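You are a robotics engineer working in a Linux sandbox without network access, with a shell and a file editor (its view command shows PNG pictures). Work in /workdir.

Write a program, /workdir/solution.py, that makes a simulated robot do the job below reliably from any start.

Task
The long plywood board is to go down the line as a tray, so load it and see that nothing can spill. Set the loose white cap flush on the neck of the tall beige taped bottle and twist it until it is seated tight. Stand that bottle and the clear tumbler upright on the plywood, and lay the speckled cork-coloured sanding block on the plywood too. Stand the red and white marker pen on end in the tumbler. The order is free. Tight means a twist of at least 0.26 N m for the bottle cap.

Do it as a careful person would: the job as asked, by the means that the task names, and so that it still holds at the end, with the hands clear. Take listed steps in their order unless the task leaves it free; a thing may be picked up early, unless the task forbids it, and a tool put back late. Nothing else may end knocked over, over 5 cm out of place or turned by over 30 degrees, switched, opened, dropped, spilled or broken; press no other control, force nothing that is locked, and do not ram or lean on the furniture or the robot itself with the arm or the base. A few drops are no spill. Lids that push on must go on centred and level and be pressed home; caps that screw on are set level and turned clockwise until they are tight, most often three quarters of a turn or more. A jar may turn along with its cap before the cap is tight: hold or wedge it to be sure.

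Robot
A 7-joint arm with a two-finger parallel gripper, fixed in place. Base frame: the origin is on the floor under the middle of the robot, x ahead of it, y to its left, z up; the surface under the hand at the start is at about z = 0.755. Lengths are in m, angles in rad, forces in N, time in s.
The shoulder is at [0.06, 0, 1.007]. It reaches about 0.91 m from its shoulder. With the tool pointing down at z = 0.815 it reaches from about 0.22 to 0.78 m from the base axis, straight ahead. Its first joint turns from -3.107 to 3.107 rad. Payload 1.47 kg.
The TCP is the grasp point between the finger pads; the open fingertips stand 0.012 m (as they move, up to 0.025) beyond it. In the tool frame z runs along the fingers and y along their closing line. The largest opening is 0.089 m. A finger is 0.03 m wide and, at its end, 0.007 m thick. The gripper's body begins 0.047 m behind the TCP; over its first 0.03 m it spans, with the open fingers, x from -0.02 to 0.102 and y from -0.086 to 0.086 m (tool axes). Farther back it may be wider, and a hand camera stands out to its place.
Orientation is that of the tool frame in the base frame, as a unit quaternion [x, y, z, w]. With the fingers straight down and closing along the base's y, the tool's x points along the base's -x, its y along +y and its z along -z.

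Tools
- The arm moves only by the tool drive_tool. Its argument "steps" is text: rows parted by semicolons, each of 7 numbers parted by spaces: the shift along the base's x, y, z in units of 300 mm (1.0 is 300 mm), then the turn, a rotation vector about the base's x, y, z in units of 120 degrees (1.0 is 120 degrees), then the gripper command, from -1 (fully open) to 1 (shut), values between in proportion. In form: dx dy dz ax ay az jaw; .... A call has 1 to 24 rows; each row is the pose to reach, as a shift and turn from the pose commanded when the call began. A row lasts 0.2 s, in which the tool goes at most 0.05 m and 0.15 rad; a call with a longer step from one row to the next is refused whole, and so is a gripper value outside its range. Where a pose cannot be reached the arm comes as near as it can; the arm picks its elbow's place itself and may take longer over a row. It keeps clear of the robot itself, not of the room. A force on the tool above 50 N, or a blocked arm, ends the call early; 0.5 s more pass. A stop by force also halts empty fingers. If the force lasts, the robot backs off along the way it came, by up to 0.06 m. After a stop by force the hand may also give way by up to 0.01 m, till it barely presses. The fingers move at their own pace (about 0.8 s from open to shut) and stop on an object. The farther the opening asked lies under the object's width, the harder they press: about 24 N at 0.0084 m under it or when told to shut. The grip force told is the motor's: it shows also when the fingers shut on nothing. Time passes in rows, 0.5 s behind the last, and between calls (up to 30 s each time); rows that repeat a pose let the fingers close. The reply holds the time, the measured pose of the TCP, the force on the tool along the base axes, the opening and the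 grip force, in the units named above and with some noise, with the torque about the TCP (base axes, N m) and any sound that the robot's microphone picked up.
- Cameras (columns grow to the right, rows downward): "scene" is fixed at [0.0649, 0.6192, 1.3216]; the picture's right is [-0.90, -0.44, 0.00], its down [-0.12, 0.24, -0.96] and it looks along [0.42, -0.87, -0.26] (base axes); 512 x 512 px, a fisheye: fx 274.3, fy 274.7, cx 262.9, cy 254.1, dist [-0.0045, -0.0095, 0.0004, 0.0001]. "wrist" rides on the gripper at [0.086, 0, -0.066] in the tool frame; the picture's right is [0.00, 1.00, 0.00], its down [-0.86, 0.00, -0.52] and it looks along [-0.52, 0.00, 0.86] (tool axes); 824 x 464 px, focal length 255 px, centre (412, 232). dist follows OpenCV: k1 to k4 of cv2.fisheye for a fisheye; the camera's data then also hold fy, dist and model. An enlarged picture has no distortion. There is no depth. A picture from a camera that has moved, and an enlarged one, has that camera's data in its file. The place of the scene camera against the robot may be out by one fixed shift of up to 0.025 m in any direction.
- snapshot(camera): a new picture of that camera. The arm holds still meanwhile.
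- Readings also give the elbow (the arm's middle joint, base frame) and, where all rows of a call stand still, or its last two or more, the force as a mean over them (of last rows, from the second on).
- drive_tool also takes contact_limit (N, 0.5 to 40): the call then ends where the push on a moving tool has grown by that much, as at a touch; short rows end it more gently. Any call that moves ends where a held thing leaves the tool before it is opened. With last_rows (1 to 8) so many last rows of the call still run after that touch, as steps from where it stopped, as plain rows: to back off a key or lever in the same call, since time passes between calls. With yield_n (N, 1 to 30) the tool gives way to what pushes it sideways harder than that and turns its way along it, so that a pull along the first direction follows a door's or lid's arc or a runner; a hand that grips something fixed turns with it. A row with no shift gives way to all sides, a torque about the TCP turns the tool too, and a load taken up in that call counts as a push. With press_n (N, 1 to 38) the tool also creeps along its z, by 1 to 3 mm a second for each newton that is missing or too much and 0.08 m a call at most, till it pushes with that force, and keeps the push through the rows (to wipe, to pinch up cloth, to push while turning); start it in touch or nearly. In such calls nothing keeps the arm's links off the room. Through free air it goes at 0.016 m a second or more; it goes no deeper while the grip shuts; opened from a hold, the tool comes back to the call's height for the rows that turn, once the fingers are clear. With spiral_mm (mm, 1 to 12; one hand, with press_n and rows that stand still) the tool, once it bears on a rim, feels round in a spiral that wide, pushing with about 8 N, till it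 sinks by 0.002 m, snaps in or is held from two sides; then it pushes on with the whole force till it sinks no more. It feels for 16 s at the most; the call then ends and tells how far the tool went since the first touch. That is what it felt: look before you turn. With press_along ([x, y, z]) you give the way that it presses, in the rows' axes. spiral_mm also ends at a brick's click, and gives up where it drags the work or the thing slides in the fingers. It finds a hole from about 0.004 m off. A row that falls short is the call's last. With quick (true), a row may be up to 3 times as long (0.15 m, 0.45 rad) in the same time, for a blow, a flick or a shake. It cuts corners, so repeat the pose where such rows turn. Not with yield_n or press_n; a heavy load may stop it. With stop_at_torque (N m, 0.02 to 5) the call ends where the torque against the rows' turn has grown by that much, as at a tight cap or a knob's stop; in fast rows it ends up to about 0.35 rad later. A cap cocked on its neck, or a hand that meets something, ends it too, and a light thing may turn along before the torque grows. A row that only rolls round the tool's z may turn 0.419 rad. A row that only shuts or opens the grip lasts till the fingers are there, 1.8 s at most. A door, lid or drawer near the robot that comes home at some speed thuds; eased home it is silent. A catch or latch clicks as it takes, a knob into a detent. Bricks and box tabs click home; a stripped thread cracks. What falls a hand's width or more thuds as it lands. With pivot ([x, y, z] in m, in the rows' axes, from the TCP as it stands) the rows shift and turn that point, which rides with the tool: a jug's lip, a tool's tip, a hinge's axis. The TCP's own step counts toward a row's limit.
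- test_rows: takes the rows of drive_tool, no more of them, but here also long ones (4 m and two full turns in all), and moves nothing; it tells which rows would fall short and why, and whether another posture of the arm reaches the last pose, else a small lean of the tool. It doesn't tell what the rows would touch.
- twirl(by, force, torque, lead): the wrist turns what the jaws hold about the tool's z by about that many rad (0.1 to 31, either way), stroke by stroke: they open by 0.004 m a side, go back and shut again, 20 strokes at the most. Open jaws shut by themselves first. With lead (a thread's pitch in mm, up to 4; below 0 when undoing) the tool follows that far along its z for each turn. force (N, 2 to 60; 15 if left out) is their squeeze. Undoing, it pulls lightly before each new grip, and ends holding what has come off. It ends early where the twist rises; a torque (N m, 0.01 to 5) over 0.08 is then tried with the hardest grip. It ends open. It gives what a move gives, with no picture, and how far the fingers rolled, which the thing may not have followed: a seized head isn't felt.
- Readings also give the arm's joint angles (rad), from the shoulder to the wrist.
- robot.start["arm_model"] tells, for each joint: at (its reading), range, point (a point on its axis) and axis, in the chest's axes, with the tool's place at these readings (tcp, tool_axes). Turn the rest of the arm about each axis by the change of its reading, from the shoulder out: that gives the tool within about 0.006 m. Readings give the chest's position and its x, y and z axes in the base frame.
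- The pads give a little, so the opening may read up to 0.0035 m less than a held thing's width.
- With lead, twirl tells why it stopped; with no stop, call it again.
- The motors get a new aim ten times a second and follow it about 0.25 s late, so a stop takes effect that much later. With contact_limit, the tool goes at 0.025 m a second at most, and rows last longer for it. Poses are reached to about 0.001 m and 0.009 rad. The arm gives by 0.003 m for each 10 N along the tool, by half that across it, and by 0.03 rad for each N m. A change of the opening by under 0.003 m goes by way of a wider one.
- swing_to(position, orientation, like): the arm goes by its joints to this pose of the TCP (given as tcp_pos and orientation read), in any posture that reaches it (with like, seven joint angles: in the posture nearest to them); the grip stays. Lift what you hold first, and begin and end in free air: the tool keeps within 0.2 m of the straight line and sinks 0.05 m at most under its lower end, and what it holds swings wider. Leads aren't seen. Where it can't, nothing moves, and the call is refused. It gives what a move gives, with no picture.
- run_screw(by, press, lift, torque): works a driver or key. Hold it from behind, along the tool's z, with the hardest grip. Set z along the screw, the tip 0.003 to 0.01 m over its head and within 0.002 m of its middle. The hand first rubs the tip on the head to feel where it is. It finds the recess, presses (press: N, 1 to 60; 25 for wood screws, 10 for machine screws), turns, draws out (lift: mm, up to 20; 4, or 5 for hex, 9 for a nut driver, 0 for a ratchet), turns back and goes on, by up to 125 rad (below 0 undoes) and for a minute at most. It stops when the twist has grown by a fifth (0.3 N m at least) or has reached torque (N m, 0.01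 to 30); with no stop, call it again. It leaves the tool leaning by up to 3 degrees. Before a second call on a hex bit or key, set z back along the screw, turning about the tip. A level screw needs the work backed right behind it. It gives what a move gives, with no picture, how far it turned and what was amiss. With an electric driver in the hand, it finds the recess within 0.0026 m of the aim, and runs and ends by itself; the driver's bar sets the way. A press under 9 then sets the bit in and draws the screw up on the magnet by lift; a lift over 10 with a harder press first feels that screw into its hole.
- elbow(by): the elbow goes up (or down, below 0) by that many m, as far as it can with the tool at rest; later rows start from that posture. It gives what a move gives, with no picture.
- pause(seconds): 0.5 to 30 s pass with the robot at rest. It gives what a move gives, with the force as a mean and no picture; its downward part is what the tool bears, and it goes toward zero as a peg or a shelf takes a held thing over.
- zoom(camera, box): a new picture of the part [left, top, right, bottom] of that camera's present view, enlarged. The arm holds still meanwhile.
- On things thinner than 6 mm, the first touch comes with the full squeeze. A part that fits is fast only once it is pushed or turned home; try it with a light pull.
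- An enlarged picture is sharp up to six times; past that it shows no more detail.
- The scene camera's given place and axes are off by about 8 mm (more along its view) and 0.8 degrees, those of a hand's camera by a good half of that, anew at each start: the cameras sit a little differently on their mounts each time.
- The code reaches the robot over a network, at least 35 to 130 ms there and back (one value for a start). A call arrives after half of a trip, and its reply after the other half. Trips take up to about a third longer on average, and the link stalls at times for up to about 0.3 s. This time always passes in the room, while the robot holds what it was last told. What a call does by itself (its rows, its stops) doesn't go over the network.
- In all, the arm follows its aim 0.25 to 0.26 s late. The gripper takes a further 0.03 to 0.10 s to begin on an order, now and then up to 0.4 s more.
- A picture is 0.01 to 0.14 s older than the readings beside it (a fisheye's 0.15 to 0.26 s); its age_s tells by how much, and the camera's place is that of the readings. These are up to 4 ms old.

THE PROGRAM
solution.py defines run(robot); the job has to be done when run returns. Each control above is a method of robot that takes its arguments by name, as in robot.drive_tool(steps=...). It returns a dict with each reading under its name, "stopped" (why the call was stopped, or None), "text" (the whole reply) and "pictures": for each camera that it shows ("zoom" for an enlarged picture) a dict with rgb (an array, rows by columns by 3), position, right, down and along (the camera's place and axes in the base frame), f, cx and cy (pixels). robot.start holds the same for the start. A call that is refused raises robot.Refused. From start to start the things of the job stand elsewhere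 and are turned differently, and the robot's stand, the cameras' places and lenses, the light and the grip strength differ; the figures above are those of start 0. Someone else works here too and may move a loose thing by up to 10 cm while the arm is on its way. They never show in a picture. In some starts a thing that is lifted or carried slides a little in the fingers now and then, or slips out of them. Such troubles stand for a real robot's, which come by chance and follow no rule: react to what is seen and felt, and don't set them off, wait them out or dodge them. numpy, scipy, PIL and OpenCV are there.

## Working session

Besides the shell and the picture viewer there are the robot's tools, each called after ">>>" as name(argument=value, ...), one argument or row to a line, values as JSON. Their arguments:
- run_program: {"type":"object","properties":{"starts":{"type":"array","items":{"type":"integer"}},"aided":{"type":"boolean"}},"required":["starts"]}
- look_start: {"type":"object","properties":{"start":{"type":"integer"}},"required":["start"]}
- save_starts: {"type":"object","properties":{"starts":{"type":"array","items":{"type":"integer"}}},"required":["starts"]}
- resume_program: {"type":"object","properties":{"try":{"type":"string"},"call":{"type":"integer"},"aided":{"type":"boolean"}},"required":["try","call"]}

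Start 0 reads:
clock: 0.0
tcp_pos: [0.3835, 0.0777, 1.2224]
orientation: [0.0, 1.0, 0.0, 0.002]
ft_force: [0.6, -0.6, -0.4]
ft_torque: [-0.04, 0.02, -0.02]
gripper_width: 0.0888
grip_force: 0.1
joint angles: [1.454, -0.578, -0.707, 1.62, -0.394, 1.953, -2.463]
elbow: [0.0805, -0.1309, 1.2725]
chest position: [-0.0, 0.0, 1.0071]
chest axes: [[1.0, 0.0, 0.0], [0.0, 1.0, 0.0], [0.0, 0.0, 1.0]]
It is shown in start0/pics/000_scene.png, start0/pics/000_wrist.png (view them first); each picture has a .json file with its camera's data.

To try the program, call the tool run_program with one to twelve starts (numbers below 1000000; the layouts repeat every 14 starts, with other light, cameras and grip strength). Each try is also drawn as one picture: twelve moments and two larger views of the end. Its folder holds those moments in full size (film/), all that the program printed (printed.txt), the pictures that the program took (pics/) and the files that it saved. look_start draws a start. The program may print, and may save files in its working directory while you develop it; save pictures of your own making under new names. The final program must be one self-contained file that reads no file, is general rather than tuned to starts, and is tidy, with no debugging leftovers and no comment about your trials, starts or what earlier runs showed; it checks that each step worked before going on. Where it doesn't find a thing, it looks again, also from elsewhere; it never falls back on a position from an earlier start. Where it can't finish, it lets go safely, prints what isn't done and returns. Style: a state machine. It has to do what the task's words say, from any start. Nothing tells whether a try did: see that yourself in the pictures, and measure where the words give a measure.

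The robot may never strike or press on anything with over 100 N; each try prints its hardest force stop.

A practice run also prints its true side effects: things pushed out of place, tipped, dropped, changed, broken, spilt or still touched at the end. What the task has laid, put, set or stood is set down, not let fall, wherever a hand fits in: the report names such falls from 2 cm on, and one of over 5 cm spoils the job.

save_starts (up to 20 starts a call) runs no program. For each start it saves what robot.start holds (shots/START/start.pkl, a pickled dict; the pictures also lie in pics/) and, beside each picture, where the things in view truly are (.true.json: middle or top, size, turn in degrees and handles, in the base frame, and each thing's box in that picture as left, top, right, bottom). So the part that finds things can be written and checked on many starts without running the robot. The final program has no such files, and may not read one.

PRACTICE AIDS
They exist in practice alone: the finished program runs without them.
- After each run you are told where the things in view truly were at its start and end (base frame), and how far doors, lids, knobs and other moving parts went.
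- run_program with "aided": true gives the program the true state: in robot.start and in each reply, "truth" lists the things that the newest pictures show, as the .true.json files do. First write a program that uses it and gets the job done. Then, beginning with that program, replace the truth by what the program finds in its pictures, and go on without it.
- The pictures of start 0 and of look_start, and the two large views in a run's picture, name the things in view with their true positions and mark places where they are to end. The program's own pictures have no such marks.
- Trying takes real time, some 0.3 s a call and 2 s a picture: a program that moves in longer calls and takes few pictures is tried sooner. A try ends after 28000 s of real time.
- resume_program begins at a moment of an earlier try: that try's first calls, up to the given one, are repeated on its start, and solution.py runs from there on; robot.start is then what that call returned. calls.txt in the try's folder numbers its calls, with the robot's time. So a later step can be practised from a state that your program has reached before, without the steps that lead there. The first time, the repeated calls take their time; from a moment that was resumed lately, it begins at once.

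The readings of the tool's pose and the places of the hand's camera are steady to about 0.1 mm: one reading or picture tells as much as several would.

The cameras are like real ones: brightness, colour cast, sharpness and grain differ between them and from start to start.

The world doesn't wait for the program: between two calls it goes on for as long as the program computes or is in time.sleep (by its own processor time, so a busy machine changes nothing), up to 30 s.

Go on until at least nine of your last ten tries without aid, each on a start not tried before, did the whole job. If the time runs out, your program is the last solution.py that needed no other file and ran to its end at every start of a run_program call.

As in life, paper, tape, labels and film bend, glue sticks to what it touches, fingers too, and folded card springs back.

```bash
cd /workdir; ls -laR . | head -50; cat start0/pics/*.json; nproc; free -g; python3 -c "import cv2, numpy, scipy; print(cv2.__version__, numpy.__version__, scipy.__version__)"
```

```text
.:
total 16
drwxr-xr-x  4 agent agent 4096 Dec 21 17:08 .
drwxr-xr-x 22 root  root  4096 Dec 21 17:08 ..
drwxr-xr-x  2 agent agent 4096 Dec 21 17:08 pics
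drwxr-xr-x  3 agent agent 4096 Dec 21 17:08 start0

./pics:
total 8
drwxr-xr-x 2 agent agent 4096 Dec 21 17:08 .
drwxr-xr-x 4 agent agent 4096 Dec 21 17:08 ..

./start0:
total 12
drwxr-xr-x 3 agent agent 4096 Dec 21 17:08 .
drwxr-xr-x 4 agent agent 4096 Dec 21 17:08 ..
drwxr-xr-x 2 agent agent 4096 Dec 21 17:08 pics

./start0/pics:
total 832
drwxr-xr-x 2 agent agent   4096 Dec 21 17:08 .
drwxr-xr-x 3 agent agent   4096 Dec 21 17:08 ..
-rw-r--r-- 1 agent agent    276 Jan  1  1970 000_scene.json
-rw-r--r-- 1 agent agent 330195 Jan  1  1970 000_scene.png
-rw-r--r-- 1 agent agent    195 Jan  1  1970 000_wrist.json
-rw-r--r-- 1 agent agent 501211 Jan  1  1970 000_wrist.png
{"position": [0.0649, 0.6192, 1.3216], "right": [-0.8994, -0.4372, 0.0], "down": [-0.1154, 0.2373, -0.9646], "along": [0.4217, -0.8675, -0.2639], "f": 274.3, "cx": 262.9, "cy": 254.1, "fy": 274.7, "dist": [-0.0045, -0.0095, 0.0004, 0.0001], "model": "fisheye", "age_s": 0.219}{"position": [0.2966, 0.0765, 1.2886], "right": [-0.001, 1.0, -0.0023], "down": [0.8543, 0.0021, 0.5198], "along": [0.5198, -0.0015, -0.8543], "f": 255.3, "cx": 412.0, "cy": 232.0, "age_s": 0.12}2
               total        used        free      shared  buff/cache   available
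Mem:               3           0           3           0           0           3
Swap:              0           0           0
4.12.0 2.3.5 1.16.1
```

View /workdir/start0/pics/000_scene.png

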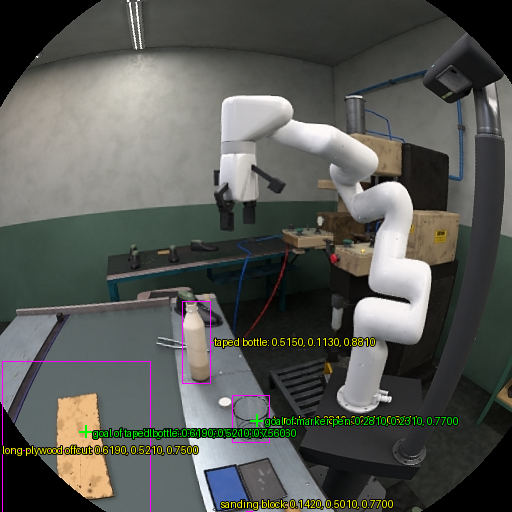

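View /workdir/start0/pics/000_wrist.png

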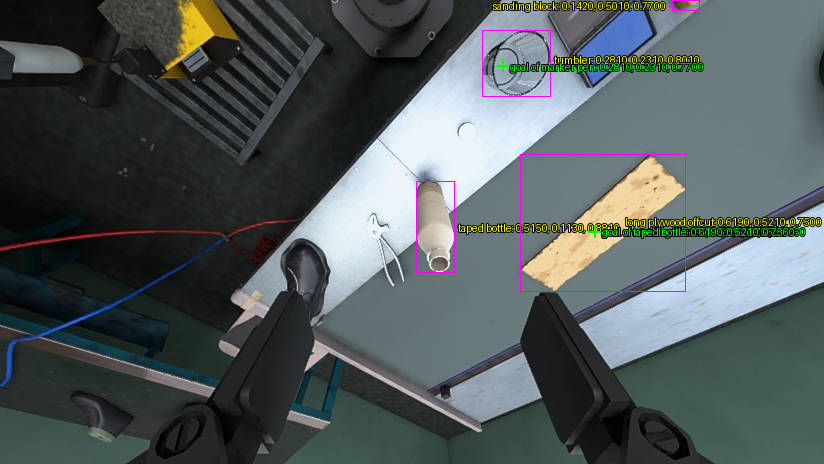

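>>> save_starts(
  starts=[0,1,2,3,4,5,6,7,8,9,10,11,12,13,14,15,16,17,18,19],
)

```text
shots/0: start.pkl, pics/000_scene.true.json, pics/000_wrist.true.json
shots/1: start.pkl, pics/000_scene.true.json, pics/000_wrist.true.json
shots/2: start.pkl, pics/000_scene.true.json, pics/000_wrist.true.json
shots/3: start.pkl, pics/000_scene.true.json, pics/000_wrist.true.json
shots/4: start.pkl, pics/000_scene.true.json, pics/000_wrist.true.json
shots/5: start.pkl, pics/000_scene.true.json, pics/000_wrist.true.json
shots/6: start.pkl, pics/000_scene.true.json, pics/000_wrist.true.json
shots/7: start.pkl, pics/000_scene.true.json, pics/000_wrist.true.json
shots/8: start.pkl, pics/000_scene.true.json, pics/000_wrist.true.json
shots/9: start.pkl, pics/000_scene.true.json, pics/000_wrist.true.json
shots/10: start.pkl, pics/000_scene.true.json, pics/000_wrist.true.json
shots/11: start.pkl, pics/000_scene.true.json, pics/000_wrist.true.json
shots/12: start.pkl, pics/000_scene.true.json, pics/000_wrist.true.json
shots/13: start.pkl, pics/000_scene.true.json, pics/000_wrist.true.json
shots/14: start.pkl, pics/000_scene.true.json, pics/000_wrist.true.json
shots/15: start.pkl, pics/000_scene.true.json, pics/000_wrist.true.json
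shots/16: start.pkl, pics/000_scene.true.json, pics/000_wrist.true.json
shots/17: start.pkl, pics/000_scene.true.json, pics/000_wrist.true.json
shots/18: start.pkl, pics/000_scene.true.json, pics/000_wrist.true.json
shots/19: start.pkl, pics/000_scene.true.json, pics/000_wrist.true.json
```

```bash
cd /workdir; ls -R shots/0; cat shots/0/pics/000_scene.true.json; echo; cat shots/0/pics/000_wrist.true.json; python3 -c "
import pickle
d=pickle.load(open('shots/0/start.pkl','rb'))
for k,v in d.items():
    if k=='pictures':
        for c,p in v.items():
            print(c,{a:(b if a!='rgb' else b.shape) for a,b in p.items()})
    else: print(k,v)
"; pip list 2>/dev/null
```

```text
shots/0:
pics
start.pkl

shots/0/pics:
000_scene.json
000_scene.png
000_scene.true.json
000_wrist.json
000_wrist.png
000_wrist.true.json
{"time_s": 0.0, "things": [{"name": "taped bottle", "centre": [0.515, 0.113, 0.881], "size": [0.058, 0.058, 0.253], "yaw": -154.0, "tilt": 0, "foot_top_z": [0.755, 1.008], "box": [182, 301, 210, 383]}, {"name": "sanding block", "centre": [0.142, 0.501, 0.77], "size": [0.11, 0.062, 0.03], "yaw": 143.0, "tilt": 0, "foot_top_z": [0.755, 0.785], "box": [221, 515, 291, 559]}, {"name": "long plywood offcut", "centre": [0.619, 0.521, 0.75], "size": [0.135, 0.364, 0.006], "yaw": -123.0, "tilt": 0, "foot_top_z": [0.747, 0.753], "box": [2, 361, 150, 535]}, {"name": "tumbler", "centre": [0.281, 0.231, 0.801], "size": [0.08, 0.078, 0.092], "yaw": 92.0, "tilt": 0, "foot_top_z": [0.755, 0.847], "box": [232, 395, 269, 442]}]}
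{"time_s": 0.0, "things": [{"name": "taped bottle", "centre": [0.515, 0.113, 0.881], "size": [0.058, 0.058, 0.253], "yaw": -154.0, "tilt": 0, "foot_top_z": [0.755, 1.008], "box": [416, 181, 454, 272]}, {"name": "sanding block", "centre": [0.142, 0.501, 0.77], "size": [0.11, 0.062, 0.03], "yaw": 143.0, "tilt": 0, "foot_top_z": [0.755, 0.785], "box": [672, 0, 699, 10]}, {"name": "long plywood offcut", "centre": [0.619, 0.521, 0.75], "size": [0.135, 0.364, 0.006], "yaw": -123.0, "tilt": 0, "foot_top_z": [0.747, 0.753], "box": [520, 154, 685, 291]}, {"name": "tumbler", "centre": [0.281, 0.231, 0.801], "size": [0.08, 0.078, 0.092], "yaw": 92.0, "tilt": 0, "foot_top_z": [0.755, 0.847], "box": [482, 30, 550, 96]}]}stopped None
text clock: 0.0
tcp_pos: [0.3835, 0.0777, 1.2224]
orientation: [0.0, 1.0, 0.0, 0.002]
ft_force: [0.6, -0.6, -0.4]
ft_torque: [-0.04, 0.02, -0.02]
gripper_width: 0.0888
grip_force: 0.1
joint angles: [1.454, -0.578, -0.707, 1.62, -0.394, 1.953, -2.463]
elbow: [0.0805, -0.1309, 1.2725]
chest position: [-0.0, 0.0, 1.0071]
chest axes: [[1.0, 0.0, 0.0], [0.0, 1.0, 0.0], [0.0, 0.0, 1.0]]
clock 0.0
tcp_pos [0.3835, 0.0777, 1.2224]
orientation [0.0, 1.0, 0.0, 0.002]
ft_force [0.6, -0.6, -0.4]
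ft_torque [-0.04, 0.02, -0.02]
gripper_width 0.0888
grip_force 0.1
joint angles [1.454, -0.578, -0.707, 1.62, -0.394, 1.953, -2.463]
elbow [0.0805, -0.1309, 1.2725]
chest position [-0.0, 0.0, 1.0071]
chest axes [[1.0, 0.0, 0.0], [0.0, 1.0, 0.0], [0.0, 0.0, 1.0]]
scene {'position': array([0.0649, 0.6192, 1.3216]), 'right': array([-0.8994, -0.4372,  0.    ]), 'down': array([-0.1154,  0.2373, -0.9646]), 'along': array([ 0.4217, -0.8675, -0.2639]), 'f': 274.3, 'cx': 262.9, 'cy': 254.1, 'fy': 274.7, 'dist': array([-0.0045, -0.0095,  0.0004,  0.0001]), 'model': 'fisheye', 'age_s': 0.219, 'rgb': (512, 512, 3)}
wrist {'position': array([0.2966, 0.0765, 1.2886]), 'right': array([-0.001 ,  1.    , -0.0023]), 'down': array([0.8543, 0.0021, 0.5198]), 'along': array([ 0.5198, -0.0015, -0.8543]), 'f': 255.3, 'cx': 412.0, 'cy': 232.0, 'age_s': 0.12, 'rgb': (464, 824, 3)}
arm_model {'at': [1.45334, -0.57735, -0.70616, 1.61897, -0.3941, 1.95267, -2.46249], 'range': [[-3.05433, 3.05433], [-2.02458, 2.05949], [-3.05433, 3.05433], [-0.05236, 3.15905], [-3.05433, 3.05433], [-1.65806, 3.10669], [-3.05433, 3.05433]], 'point': [[0.06, 0.0, 0.0], [0.06, 0.0, 0.0], [0.0413, -0.1588, 0.2455], [0.079, -0.1296, 0.2673], [0.3238, 0.0301, 0.462], [0.3238, 0.0301, 0.462], [0.3832, 0.0778, 0.3651]], 'axis': [[0.0, 0.0, 1.0], [-0.9931, 0.1171, 0.0], [-0.0639, -0.5421, 0.8379], [-0.692, 0.629, 0.3542], [0.7213, 0.5826, 0.3745], [-0.6277, 0.7784, -0.002], [0.0027, -0.0003, -1.0]], 'slides': [False, False, False, False, False, False, False], 'tcp': [0.3836, 0.0777, 0.2153], 'tool_axes': [[-1.0, 0.0005, -0.0027], [0.0005, 1.0, -0.0003], [0.0027, -0.0003, -1.0]]}
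```

```bash
cd /workdir; python3 -c "
import pickle, json
for s in range(20):
    d=pickle.load(open(f'shots/{s}/start.pkl','rb'))
    print('---',s,d['tcp_pos'],d['orientation'],d['joint angles'],d['chest position'], d['pictures']['scene']['position'], d['pictures']['wrist']['f'], d['pictures']['wrist']['rgb'].shape, d['pictures']['scene'].get('model'), d['arm_model']['point'][0])
    seen={}
    for c in ['scene','wrist']:
        for t in json.load(open(f'shots/{s}/pics/000_{c}.true.json'))['things']:
            seen.setdefault(t['name'],[t,[]])[1].append(c)
    for n,(t,c) in sorted(seen.items()):
        print('   ',n,{k:v for k,v in t.items() if k not in('name','box')},c)
"
python3 -c "
import cv2, numpy as np
for k in range(0,14,6):
    rows=[]
    for s in range(k,min(k+6,14)):
        rows.append(cv2.imread(f'/workdir/shots/{s}/pics/000_wrist.png'))
    while len(rows)<6: rows.append(np.zeros_like(rows[0]))
    cv2.imwrite(f'/workdir/pics/m{k}.png',np.vstack([np.hstack(rows[i:i+2]) for i in (0,2,4)]))
"
```

```text
--- 0 [0.3835, 0.0777, 1.2224] [0.0, 1.0, 0.0, 0.002] [1.454, -0.578, -0.707, 1.62, -0.394, 1.953, -2.463] [-0.0, 0.0, 1.0071] [0.0649 0.6192 1.3216] 255.3 (464, 824, 3) fisheye [0.06, 0.0, 0.0]
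    long plywood offcut {'centre': [0.619, 0.521, 0.75], 'size': [0.135, 0.364, 0.006], 'yaw': -123.0, 'tilt': 0, 'foot_top_z': [0.747, 0.753]} ['scene', 'wrist']
    sanding block {'centre': [0.142, 0.501, 0.77], 'size': [0.11, 0.062, 0.03], 'yaw': 143.0, 'tilt': 0, 'foot_top_z': [0.755, 0.785]} ['scene', 'wrist']
    taped bottle {'centre': [0.515, 0.113, 0.881], 'size': [0.058, 0.058, 0.253], 'yaw': -154.0, 'tilt': 0, 'foot_top_z': [0.755, 1.008]} ['scene', 'wrist']
    tumbler {'centre': [0.281, 0.231, 0.801], 'size': [0.08, 0.078, 0.092], 'yaw': 92.0, 'tilt': 0, 'foot_top_z': [0.755, 0.847]} ['scene', 'wrist']
--- 1 [0.1282, 0.3642, 1.2168] [0.0, 1.0, 0.0, 0.0] [1.337, -0.241, 0.038, 1.562, 0.009, 1.82, -1.765] [0.0, 0.0001, 1.0067] [0.2242 0.6242 1.3071] 255.3 (464, 824, 3) fisheye [0.06, 0.0, 0.0]
    long plywood offcut {'centre': [0.431, 0.529, 0.75], 'size': [0.135, 0.364, 0.006], 'yaw': -128.0, 'tilt': 0, 'foot_top_z': [0.747, 0.753]} ['scene', 'wrist']
    marker pen {'centre': [0.117, 0.619, 0.764], 'size': [0.135, 0.02, 0.018], 'yaw': 147.0, 'tilt': 0, 'foot_top_z': [0.755, 0.773]} ['scene', 'wrist']
    sanding block {'centre': [0.219, 0.495, 0.77], 'size': [0.11, 0.062, 0.03], 'yaw': 143.0, 'tilt': 0, 'foot_top_z': [0.755, 0.785]} ['scene', 'wrist']
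    taped bottle {'centre': [0.525, 0.03, 0.881], 'size': [0.058, 0.058, 0.253], 'yaw': -51.0, 'tilt': 0, 'foot_top_z': [0.755, 1.008]} ['scene', 'wrist']
    tumbler {'centre': [0.407, 0.244, 0.801], 'size': [0.08, 0.078, 0.092], 'yaw': 130.0, 'tilt': 0, 'foot_top_z': [0.755, 0.847]} ['scene', 'wrist']
--- 2 [0.336, 0.3182, 1.2038] [0.0, 1.0, 0.0, 0.0] [0.845, -0.089, 0.012, 1.45, 0.002, 1.78, -2.286] [0.0001, 0.0, 1.007] [0.224  0.5071 1.4564] 255.3 (464, 824, 3) fisheye [0.06, 0.0, 0.0]
    long plywood offcut {'centre': [0.578, 0.619, 0.75], 'size': [0.135, 0.364, 0.006], 'yaw': -117.0, 'tilt': 0, 'foot_top_z': [0.747, 0.753]} ['scene', 'wrist']
    marker pen {'centre': [0.153, 0.653, 0.764], 'size': [0.135, 0.02, 0.018], 'yaw': 147.0, 'tilt': 0, 'foot_top_z': [0.755, 0.773]} ['scene', 'wrist']
    sanding block {'centre': [0.255, 0.558, 0.77], 'size': [0.11, 0.062, 0.03], 'yaw': 139.0, 'tilt': 0, 'foot_top_z': [0.755, 0.785]} ['scene', 'wrist']
    taped bottle {'centre': [0.549, 0.277, 0.881], 'size': [0.058, 0.058, 0.253], 'yaw': -88.0, 'tilt': 0, 'foot_top_z': [0.755, 1.008]} ['scene', 'wrist']
    tumbler {'centre': [0.371, 0.283, 0.801], 'size': [0.08, 0.078, 0.092], 'yaw': -141.0, 'tilt': 0, 'foot_top_z': [0.755, 0.847]} ['scene', 'wrist']
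--- 3 [0.2829, 0.1503, 1.2035] [0.0, 1.0, 0.0, 0.0] [0.953, -0.593, -0.199, 1.862, -0.115, 1.861, -2.388] [-0.0, -0.0, 1.0069] [ 0.4153 -0.6196  1.4809] 255.3 (464, 824, 3) fisheye [0.06, 0.0, 0.0]
    long plywood offcut {'centre': [0.832, 0.008, 0.75], 'size': [0.135, 0.364, 0.006], 'yaw': -165.0, 'tilt': 0, 'foot_top_z': [0.747, 0.753]} ['scene', 'wrist']
    marker pen {'centre': [0.47, 0.311, 0.764], 'size': [0.135, 0.02, 0.018], 'yaw': 102.0, 'tilt': 0, 'foot_top_z': [0.755, 0.773]} ['scene', 'wrist']
    sanding block {'centre': [0.48, 0.138, 0.77], 'size': [0.11, 0.062, 0.03], 'yaw': 89.0, 'tilt': 0, 'foot_top_z': [0.755, 0.785]} ['scene', 'wrist']
    taped bottle {'centre': [0.374, -0.358, 0.881], 'size': [0.058, 0.058, 0.253], 'yaw': 32.0, 'tilt': 0, 'foot_top_z': [0.755, 1.008]} ['scene', 'wrist']
    tumbler {'centre': [0.427, -0.158, 0.801], 'size': [0.08, 0.078, 0.092], 'yaw': -48.0, 'tilt': 0, 'foot_top_z': [0.755, 0.847]} ['scene', 'wrist']
--- 4 [0.2877, 0.1409, 1.1852] [0.0, 1.0, 0.0, 0.0] [0.969, -0.634, -0.23, 1.941, -0.14, 1.819, -2.395] [-0.0002, 0.0001, 1.0069] [0.3797 0.483  1.4674] 255.3 (464, 824, 3) fisheye [0.06, 0.0, 0.0]
    bottle cap {'centre': [0.445, 0.121, 0.763], 'size': [0.033, 0.033, 0.016], 'yaw': 135.0, 'tilt': 0, 'foot_top_z': [0.755, 0.771]} ['scene', 'wrist']
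    long plywood offcut {'centre': [0.351, 0.547, 0.75], 'size': [0.135, 0.364, 0.006], 'yaw': -139.0, 'tilt': 0, 'foot_top_z': [0.747, 0.753]} ['scene', 'wrist']
    marker pen {'centre': [0.098, 0.566, 0.764], 'size': [0.135, 0.02, 0.018], 'yaw': 147.0, 'tilt': 0, 'foot_top_z': [0.755, 0.773]} ['scene', 'wrist']
    sanding block {'centre': [0.201, 0.443, 0.77], 'size': [0.11, 0.062, 0.03], 'yaw': 143.0, 'tilt': 0, 'foot_top_z': [0.755, 0.785]} ['scene', 'wrist']
    taped bottle {'centre': [0.526, 0.106, 0.881], 'size': [0.058, 0.058, 0.253], 'yaw': -14.0, 'tilt': 0, 'foot_top_z': [0.755, 1.008]} ['scene', 'wrist']
    tumbler {'centre': [0.388, 0.203, 0.801], 'size': [0.08, 0.078, 0.092], 'yaw': -126.0, 'tilt': 0, 'foot_top_z': [0.755, 0.847]} ['scene', 'wrist']
--- 5 [0.3158, -0.2316, 1.2276] [0.0, 1.0, 0.0, 0.0] [-0.555, -0.305, -0.131, 1.583, -0.042, 1.861, 2.449] [-0.0001, 0.0001, 1.007] [0.2355 0.4693 1.4826] 255.3 (464, 824, 3) fisheye [0.06, 0.0, 0.0]
    long plywood offcut {'centre': [0.754, -0.039, 0.75], 'size': [0.135, 0.364, 0.006], 'yaw': -171.0, 'tilt': 0, 'foot_top_z': [0.747, 0.753]} ['scene', 'wrist']
    marker pen {'centre': [0.37, 0.37, 0.764], 'size': [0.135, 0.02, 0.018], 'yaw': 102.0, 'tilt': 0, 'foot_top_z': [0.755, 0.773]} ['scene', 'wrist']
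    sanding block {'centre': [0.355, 0.21, 0.77], 'size': [0.11, 0.062, 0.03], 'yaw': 98.0, 'tilt': 0, 'foot_top_z': [0.755, 0.785]} ['scene', 'wrist']
    taped bottle {'centre': [0.274, -0.277, 0.881], 'size': [0.058, 0.058, 0.253], 'yaw': -68.0, 'tilt': 0, 'foot_top_z': [0.755, 1.008]} ['scene', 'wrist']
    tumbler {'centre': [0.359, -0.073, 0.801], 'size': [0.08, 0.078, 0.092], 'yaw': -167.0, 'tilt': 0, 'foot_top_z': [0.755, 0.847]} ['scene', 'wrist']
--- 6 [0.298, 0.1177, 1.197] [0.0, 1.0, 0.0, 0.0] [1.087, -0.656, -0.333, 1.89, -0.209, 1.873, -2.386] [0.0001, -0.0, 1.007] [0.4115 0.4711 1.3141] 255.3 (464, 824, 3) fisheye [0.06, 0.0, 0.0]
    bottle cap {'centre': [0.418, 0.148, 0.763], 'size': [0.033, 0.033, 0.016], 'yaw': 135.0, 'tilt': 0, 'foot_top_z': [0.755, 0.771]} ['scene', 'wrist']
    long plywood offcut {'centre': [0.622, 0.556, 0.75], 'size': [0.135, 0.364, 0.006], 'yaw': -148.0, 'tilt': 0, 'foot_top_z': [0.747, 0.753]} ['scene', 'wrist']
    marker pen {'centre': [0.071, 0.593, 0.764], 'size': [0.135, 0.02, 0.018], 'yaw': 147.0, 'tilt': 0, 'foot_top_z': [0.755, 0.773]} ['scene', 'wrist']
    sanding block {'centre': [0.174, 0.47, 0.77], 'size': [0.11, 0.062, 0.03], 'yaw': 143.0, 'tilt': 0, 'foot_top_z': [0.755, 0.785]} ['scene', 'wrist']
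    taped bottle {'centre': [0.499, 0.023, 0.881], 'size': [0.058, 0.058, 0.253], 'yaw': -126.0, 'tilt': 0, 'foot_top_z': [0.755, 1.008]} ['scene', 'wrist']
    tumbler {'centre': [0.379, 0.072, 0.801], 'size': [0.08, 0.078, 0.092], 'yaw': -149.0, 'tilt': 0, 'foot_top_z': [0.755, 0.847]} ['scene', 'wrist']
--- 7 [0.3599, -0.0151, 1.2112] [-0.001, 1.0, 0.0, 0.0] [-1.424, -0.785, 0.649, 1.724, 0.499, 2.037, 2.449] [-0.0, -0.0001, 1.0072] [0.3823 0.6376 1.4628] 255.3 (464, 824, 3) fisheye [0.06, 0.0, 0.0]
    long plywood offcut {'centre': [0.765, 0.061, 0.75], 'size': [0.135, 0.364, 0.006], 'yaw': -13.0, 'tilt': 0, 'foot_top_z': [0.747, 0.753]} ['scene', 'wrist']
    marker pen {'centre': [0.379, 0.299, 0.764], 'size': [0.135, 0.02, 0.018], 'yaw': -126.0, 'tilt': 0, 'foot_top_z': [0.755, 0.773]} ['scene', 'wrist']
    sanding block {'centre': [0.355, 0.146, 0.77], 'size': [0.11, 0.062, 0.03], 'yaw': 98.0, 'tilt': 0, 'foot_top_z': [0.755, 0.785]} ['scene', 'wrist']
    taped bottle {'centre': [0.309, -0.316, 0.881], 'size': [0.058, 0.058, 0.253], 'yaw': -2.0, 'tilt': 0, 'foot_top_z': [0.755, 1.008]} ['scene', 'wrist']
    tumbler {'centre': [0.244, -0.119, 0.801], 'size': [0.08, 0.078, 0.092], 'yaw': -6.0, 'tilt': 0, 'foot_top_z': [0.755, 0.847]} ['scene', 'wrist']
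--- 8 [0.3549, 0.297, 1.1451] [0.0, 1.0, 0.0, 0.0] [0.766, -0.169, 0.021, 1.712, 0.003, 1.599, -2.356] [-0.0, 0.0002, 1.007] [0.0809 0.486  1.3206] 255.3 (464, 824, 3) fisheye [0.06, 0.0, 0.0]
    bottle cap {'centre': [0.415, 0.151, 0.763], 'size': [0.033, 0.033, 0.016], 'yaw': 135.0, 'tilt': 0, 'foot_top_z': [0.755, 0.771]} ['scene', 'wrist']
    ink pad {'centre': [0.253, 0.349, 0.763], 'size': [0.11, 0.144, 0.016], 'yaw': 135.0, 'tilt': 0, 'foot_top_z': [0.755, 0.771]} ['scene', 'wrist']
    long plywood offcut {'centre': [0.474, 0.714, 0.75], 'size': [0.135, 0.364, 0.006], 'yaw': 71.0, 'tilt': 0, 'foot_top_z': [0.747, 0.753]} ['scene', 'wrist']
    sanding block {'centre': [0.171, 0.472, 0.77], 'size': [0.11, 0.062, 0.03], 'yaw': 143.0, 'tilt': 0, 'foot_top_z': [0.755, 0.785]} ['scene', 'wrist']
    taped bottle {'centre': [0.521, 0.145, 0.881], 'size': [0.058, 0.058, 0.253], 'yaw': -129.0, 'tilt': 0, 'foot_top_z': [0.755, 1.008]} ['scene', 'wrist']
    tumbler {'centre': [0.293, 0.18, 0.801], 'size': [0.08, 0.078, 0.092], 'yaw': -20.0, 'tilt': 0, 'foot_top_z': [0.755, 0.847]} ['scene', 'wrist']
--- 9 [0.3955, 0.3198, 1.1563] [0.0, 1.0, 0.0, 0.0] [0.759, -0.002, 0.002, 1.497, 0.0, 1.646, -2.381] [0.0001, 0.0002, 1.0072] [0.0494 0.6353 1.2987] 255.3 (464, 824, 3) fisheye [0.06, 0.0, 0.0]
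    bottle cap {'centre': [0.479, 0.158, 0.763], 'size': [0.033, 0.033, 0.016], 'yaw': 135.0, 'tilt': 0, 'foot_top_z': [0.755, 0.771]} ['scene', 'wrist']
    ink pad {'centre': [0.316, 0.356, 0.763], 'size': [0.11, 0.144, 0.016], 'yaw': 135.0, 'tilt': 0, 'foot_top_z': [0.755, 0.771]} ['scene', 'wrist']
    long plywood offcut {'centre': [0.493, 0.552, 0.75], 'size': [0.135, 0.364, 0.006], 'yaw': -115.0, 'tilt': 0, 'foot_top_z': [0.747, 0.753]} ['scene', 'wrist']
    marker pen {'centre': [0.132, 0.603, 0.764], 'size': [0.135, 0.02, 0.018], 'yaw': 147.0, 'tilt': 0, 'foot_top_z': [0.755, 0.773]} ['scene', 'wrist']
    sanding block {'centre': [0.235, 0.479, 0.77], 'size': [0.11, 0.062, 0.03], 'yaw': 143.0, 'tilt': 0, 'foot_top_z': [0.755, 0.785]} ['scene', 'wrist']
    taped bottle {'centre': [0.516, 0.112, 0.881], 'size': [0.058, 0.058, 0.253], 'yaw': -45.0, 'tilt': 0, 'foot_top_z': [0.755, 1.008]} ['scene', 'wrist']
    tumbler {'centre': [0.368, 0.203, 0.801], 'size': [0.08, 0.078, 0.092], 'yaw': 1.0, 'tilt': 0, 'foot_top_z': [0.755, 0.847]} ['scene', 'wrist']
--- 10 [0.4281, -0.1763, 1.1923] [-0.001, 1.0, 0.0, 0.001] [-0.864, -0.166, 0.358, 1.553, 0.059, 1.742, 2.641] [0.0, 0.0001, 1.0069] [ 0.4244 -0.6273  1.319 ] 255.3 (464, 824, 3) fisheye [0.06, 0.0, 0.0]
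    long plywood offcut {'centre': [0.683, 0.208, 0.75], 'size': [0.135, 0.364, 0.006], 'yaw': -180.0, 'tilt': 0, 'foot_top_z': [0.747, 0.753]} ['scene', 'wrist']
    marker pen {'centre': [0.52, 0.549, 0.764], 'size': [0.135, 0.02, 0.018], 'yaw': 102.0, 'tilt': 0, 'foot_top_z': [0.755, 0.773]} ['scene', 'wrist']
    sanding block {'centre': [0.523, 0.392, 0.77], 'size': [0.11, 0.062, 0.03], 'yaw': -101.0, 'tilt': 0, 'foot_top_z': [0.755, 0.785]} ['scene', 'wrist']
    taped bottle {'centre': [0.411, -0.268, 0.881], 'size': [0.058, 0.058, 0.253], 'yaw': -68.0, 'tilt': 0, 'foot_top_z': [0.755, 1.008]} ['scene', 'wrist']
    tumbler {'centre': [0.533, 0.089, 0.801], 'size': [0.08, 0.078, 0.092], 'yaw': -91.0, 'tilt': 0, 'foot_top_z': [0.755, 0.847]} ['scene', 'wrist']
--- 11 [0.39, -0.0344, 1.2004] [-0.001, 1.0, 0.0, 0.0] [-1.501, -0.728, 0.742, 1.702, 0.51, 1.97, 2.454] [-0.0001, 0.0001, 1.0069] [ 0.0387 -0.4798  1.4641] 255.3 (464, 824, 3) fisheye [0.06, 0.0, 0.0]
    long plywood offcut {'centre': [0.746, 0.097, 0.75], 'size': [0.135, 0.364, 0.006], 'yaw': 179.0, 'tilt': 0, 'foot_top_z': [0.747, 0.753]} ['scene', 'wrist']
    marker pen {'centre': [0.397, 0.377, 0.764], 'size': [0.135, 0.02, 0.018], 'yaw': 94.0, 'tilt': 0, 'foot_top_z': [0.755, 0.773]} ['scene', 'wrist']
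    sanding block {'centre': [0.387, 0.221, 0.77], 'size': [0.11, 0.062, 0.03], 'yaw': -82.0, 'tilt': 0, 'foot_top_z': [0.755, 0.785]} ['scene', 'wrist']
    taped bottle {'centre': [0.374, -0.237, 0.881], 'size': [0.058, 0.058, 0.253], 'yaw': 138.0, 'tilt': 0, 'foot_top_z': [0.755, 1.008]} ['scene', 'wrist']
    tumbler {'centre': [0.228, -0.069, 0.801], 'size': [0.08, 0.078, 0.092], 'yaw': 5.0, 'tilt': 0, 'foot_top_z': [0.755, 0.847]} ['scene', 'wrist']
--- 12 [0.3185, -0.0362, 1.1914] [-0.001, 1.0, 0.0, 0.0] [-1.52, -0.944, 0.557, 1.878, 0.51, 2.068, 2.231] [-0.0002, 0.0, 1.0068] [ 0.0701 -0.645   1.4622] 255.3 (464, 824, 3) fisheye [0.06, 0.0, 0.0]
    ink pad {'centre': [0.325, 0.038, 0.763], 'size': [0.11, 0.144, 0.016], 'yaw': 90.0, 'tilt': 0, 'foot_top_z': [0.755, 0.771]} ['scene', 'wrist']
    long plywood offcut {'centre': [0.741, 0.022, 0.75], 'size': [0.135, 0.364, 0.006], 'yaw': 163.0, 'tilt': 0, 'foot_top_z': [0.747, 0.753]} ['scene', 'wrist']
    marker pen {'centre': [0.37, 0.343, 0.764], 'size': [0.135, 0.02, 0.018], 'yaw': 102.0, 'tilt': 0, 'foot_top_z': [0.755, 0.773]} ['scene', 'wrist']
    sanding block {'centre': [0.355, 0.183, 0.77], 'size': [0.11, 0.062, 0.03], 'yaw': 98.0, 'tilt': 0, 'foot_top_z': [0.755, 0.785]} ['scene', 'wrist']
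    taped bottle {'centre': [0.324, -0.368, 0.881], 'size': [0.058, 0.058, 0.253], 'yaw': -29.0, 'tilt': 0, 'foot_top_z': [0.755, 1.008]} ['scene', 'wrist']
    tumbler {'centre': [0.223, -0.128, 0.801], 'size': [0.08, 0.078, 0.092], 'yaw': -169.0, 'tilt': 0, 'foot_top_z': [0.755, 0.847]} ['scene', 'wrist']
--- 13 [0.0866, 0.3817, 1.204] [0.0, 1.0, 0.0, 0.0] [1.478, -0.22, 0.019, 1.583, 0.003, 1.778, -1.644] [-0.0, -0.0, 1.0069] [0.0802 0.6321 1.3261] 255.3 (464, 824, 3) fisheye [0.06, 0.0, 0.0]
    long plywood offcut {'centre': [0.593, 0.469, 0.75], 'size': [0.135, 0.364, 0.006], 'yaw': 54.0, 'tilt': 0, 'foot_top_z': [0.747, 0.753]} ['scene', 'wrist']
    marker pen {'centre': [0.086, 0.578, 0.764], 'size': [0.135, 0.02, 0.018], 'yaw': 147.0, 'tilt': 0, 'foot_top_z': [0.755, 0.773]} ['scene', 'wrist']
    sanding block {'centre': [0.189, 0.455, 0.77], 'size': [0.11, 0.062, 0.03], 'yaw': 143.0, 'tilt': 0, 'foot_top_z': [0.755, 0.785]} ['scene', 'wrist']
    shoe hammer {'centre': [0.066, 0.422, 0.767], 'size': [0.269, 0.118, 0.027], 'yaw': 139.0, 'tilt': 1, 'foot_top_z': [0.752, 0.782]} ['scene', 'wrist']
    taped bottle {'centre': [0.468, 0.064, 0.881], 'size': [0.058, 0.058, 0.253], 'yaw': -50.0, 'tilt': 0, 'foot_top_z': [0.755, 1.008]} ['scene', 'wrist']
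    tumbler {'centre': [0.424, 0.24, 0.801], 'size': [0.08, 0.078, 0.092], 'yaw': -23.0, 'tilt': 0, 'foot_top_z': [0.755, 0.847]} ['scene', 'wrist']
--- 14 [0.4262, 0.0945, 1.1797] [0.0, 1.0, 0.0, 0.0] [1.532, -0.525, -0.857, 1.681, -0.4, 1.805, -2.492] [-0.0001, -0.0002, 1.0071] [0.0764 0.6321 1.4756] 255.3 (464, 824, 3) fisheye [0.06, 0.0, 0.0]
    bottle cap {'centre': [0.386, 0.18, 0.763], 'size': [0.033, 0.033, 0.016], 'yaw': 135.0, 'tilt': 0, 'foot_top_z': [0.755, 0.771]} ['scene', 'wrist']
    long plywood offcut {'centre': [0.619, 0.521, 0.75], 'size': [0.135, 0.364, 0.006], 'yaw': -123.0, 'tilt': 0, 'foot_top_z': [0.747, 0.753]} ['scene', 'wrist']
    marker pen {'centre': [0.063, 0.612, 0.764], 'size': [0.135, 0.02, 0.018], 'yaw': 95.0, 'tilt': 0, 'foot_top_z': [0.755, 0.773]} ['scene', 'wrist']
    sanding block {'centre': [0.142, 0.501, 0.77], 'size': [0.11, 0.062, 0.03], 'yaw': 143.0, 'tilt': 0, 'foot_top_z': [0.755, 0.785]} ['scene', 'wrist']
    taped bottle {'centre': [0.515, 0.113, 0.881], 'size': [0.058, 0.058, 0.253], 'yaw': -154.0, 'tilt': 0, 'foot_top_z': [0.755, 1.008]} ['scene', 'wrist']
    tumbler {'centre': [0.281, 0.231, 0.801], 'size': [0.08, 0.078, 0.092], 'yaw': 92.0, 'tilt': 0, 'foot_top_z': [0.755, 0.847]} ['scene', 'wrist']
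--- 15 [0.3912, -0.02, 1.1903] [0.0, 1.0, 0.0, 0.0] [-1.511, -0.787, 0.747, 1.738, 0.552, 1.976, 2.447] [0.0, -0.0, 1.007] [0.0605 0.648  1.4572] 255.3 (464, 824, 3) fisheye [0.06, 0.0, 0.0]
    long plywood offcut {'centre': [0.431, 0.529, 0.75], 'size': [0.135, 0.364, 0.006], 'yaw': -128.0, 'tilt': 0, 'foot_top_z': [0.747, 0.753]} ['scene', 'wrist']
    marker pen {'centre': [0.117, 0.619, 0.764], 'size': [0.135, 0.02, 0.018], 'yaw': 147.0, 'tilt': 0, 'foot_top_z': [0.755, 0.773]} ['scene', 'wrist']
    sanding block {'centre': [0.219, 0.495, 0.77], 'size': [0.11, 0.062, 0.03], 'yaw': 143.0, 'tilt': 0, 'foot_top_z': [0.755, 0.785]} ['scene', 'wrist']
    taped bottle {'centre': [0.525, 0.03, 0.881], 'size': [0.058, 0.058, 0.253], 'yaw': -51.0, 'tilt': 0, 'foot_top_z': [0.755, 1.008]} ['scene', 'wrist']
    tumbler {'centre': [0.407, 0.244, 0.801], 'size': [0.08, 0.078, 0.092], 'yaw': 130.0, 'tilt': 0, 'foot_top_z': [0.755, 0.847]} ['scene', 'wrist']
--- 16 [0.0463, 0.3887, 1.2001] [0.0, 1.0, 0.0, 0.0] [1.6, -0.204, 0.005, 1.581, 0.002, 1.765, -1.536] [-0.0, 0.0001, 1.0071] [ 0.4164 -0.4774  1.4692] 255.3 (464, 824, 3) fisheye [0.06, 0.0, 0.0]
    long plywood offcut {'centre': [0.578, 0.619, 0.75], 'size': [0.135, 0.364, 0.006], 'yaw': -117.0, 'tilt': 0, 'foot_top_z': [0.747, 0.753]} ['scene', 'wrist']
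    marker pen {'centre': [0.153, 0.653, 0.764], 'size': [0.135, 0.02, 0.018], 'yaw': 147.0, 'tilt': 0, 'foot_top_z': [0.755, 0.773]} ['scene', 'wrist']
    sanding block {'centre': [0.255, 0.558, 0.77], 'size': [0.11, 0.062, 0.03], 'yaw': 139.0, 'tilt': 0, 'foot_top_z': [0.755, 0.785]} ['scene', 'wrist']
    taped bottle {'centre': [0.549, 0.277, 0.881], 'size': [0.058, 0.058, 0.253], 'yaw': -88.0, 'tilt': 0, 'foot_top_z': [0.755, 1.008]} ['scene', 'wrist']
    tumbler {'centre': [0.371, 0.283, 0.801], 'size': [0.08, 0.078, 0.092], 'yaw': -141.0, 'tilt': 0, 'foot_top_z': [0.755, 0.847]} ['scene', 'wrist']
--- 17 [0.3431, -0.2792, 1.2444] [0.0, 1.0, 0.0, 0.0] [-0.223, -0.108, -0.492, 1.323, -0.054, 1.915, 2.41] [0.0002, -0.0, 1.007] [ 0.4185 -0.4748  1.4743] 255.3 (464, 824, 3) fisheye [0.06, 0.0, 0.0]
    long plywood offcut {'centre': [0.832, 0.008, 0.75], 'size': [0.135, 0.364, 0.006], 'yaw': -165.0, 'tilt': 0, 'foot_top_z': [0.747, 0.753]} ['scene', 'wrist']
    marker pen {'centre': [0.47, 0.311, 0.764], 'size': [0.135, 0.02, 0.018], 'yaw': 102.0, 'tilt': 0, 'foot_top_z': [0.755, 0.773]} ['scene', 'wrist']
    sanding block {'centre': [0.48, 0.138, 0.77], 'size': [0.11, 0.062, 0.03], 'yaw': 89.0, 'tilt': 0, 'foot_top_z': [0.755, 0.785]} ['scene', 'wrist']
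    taped bottle {'centre': [0.374, -0.358, 0.881], 'size': [0.058, 0.058, 0.253], 'yaw': 32.0, 'tilt': 0, 'foot_top_z': [0.755, 1.008]} ['scene', 'wrist']
    tumbler {'centre': [0.427, -0.158, 0.801], 'size': [0.08, 0.078, 0.092], 'yaw': -47.0, 'tilt': 0, 'foot_top_z': [0.755, 0.847]} ['scene', 'wrist']
--- 18 [0.3754, 0.2634, 1.1638] [0.0, 1.0, 0.0, 0.0] [0.709, -0.178, -0.012, 1.665, -0.002, 1.655, -2.443] [0.0, 0.0001, 1.0071] [ 0.4223 -0.6326  1.4695] 255.3 (464, 824, 3) fisheye [0.06, 0.0, 0.0]
    bottle cap {'centre': [0.445, 0.121, 0.763], 'size': [0.033, 0.033, 0.016], 'yaw': 135.0, 'tilt': 0, 'foot_top_z': [0.755, 0.771]} ['scene', 'wrist']
    ink pad {'centre': [0.282, 0.319, 0.763], 'size': [0.11, 0.144, 0.016], 'yaw': 135.0, 'tilt': 0, 'foot_top_z': [0.755, 0.771]} ['scene', 'wrist']
    long plywood offcut {'centre': [0.351, 0.547, 0.75], 'size': [0.135, 0.364, 0.006], 'yaw': -139.0, 'tilt': 0, 'foot_top_z': [0.747, 0.753]} ['scene', 'wrist']
    marker pen {'centre': [0.098, 0.566, 0.764], 'size': [0.135, 0.02, 0.018], 'yaw': 147.0, 'tilt': 0, 'foot_top_z': [0.755, 0.773]} ['scene', 'wrist']
    sanding block {'centre': [0.201, 0.443, 0.77], 'size': [0.11, 0.062, 0.03], 'yaw': 143.0, 'tilt': 0, 'foot_top_z': [0.755, 0.785]} ['scene', 'wrist']
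    taped bottle {'centre': [0.526, 0.106, 0.881], 'size': [0.058, 0.058, 0.253], 'yaw': -14.0, 'tilt': 0, 'foot_top_z': [0.755, 1.008]} ['scene', 'wrist']
    tumbler {'centre': [0.388, 0.203, 0.801], 'size': [0.08, 0.078, 0.092], 'yaw': -126.0, 'tilt': 0, 'foot_top_z': [0.755, 0.847]} ['scene', 'wrist']
--- 19 [0.3815, -0.0287, 1.1793] [-0.001, 1.0, 0.0, 0.0] [-1.403, -0.761, 0.705, 1.813, 0.494, 1.913, 2.47] [0.0001, 0.0, 1.0071] [0.4171 0.634  1.4643] 255.3 (464, 824, 3) fisheye [0.06, 0.0, 0.0]
    ink pad {'centre': [0.325, 0.065, 0.763], 'size': [0.11, 0.144, 0.016], 'yaw': 90.0, 'tilt': 0, 'foot_top_z': [0.755, 0.771]} ['scene', 'wrist']
    long plywood offcut {'centre': [0.754, -0.039, 0.75], 'size': [0.135, 0.364, 0.006], 'yaw': -171.0, 'tilt': 0, 'foot_top_z': [0.747, 0.753]} ['scene', 'wrist']
    marker pen {'centre': [0.37, 0.37, 0.764], 'size': [0.135, 0.02, 0.018], 'yaw': 102.0, 'tilt': 0, 'foot_top_z': [0.755, 0.773]} ['scene', 'wrist']
    sanding block {'centre': [0.355, 0.21, 0.77], 'size': [0.11, 0.062, 0.03], 'yaw': 98.0, 'tilt': 0, 'foot_top_z': [0.755, 0.785]} ['scene', 'wrist']
    taped bottle {'centre': [0.274, -0.277, 0.881], 'size': [0.058, 0.058, 0.253], 'yaw': -68.0, 'tilt': 0, 'foot_top_z': [0.755, 1.008]} ['scene', 'wrist']
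    tumbler {'centre': [0.359, -0.073, 0.801], 'size': [0.08, 0.078, 0.092], 'yaw': -167.0, 'tilt': 0, 'foot_top_z': [0.755, 0.847]} ['scene', 'wrist']
```

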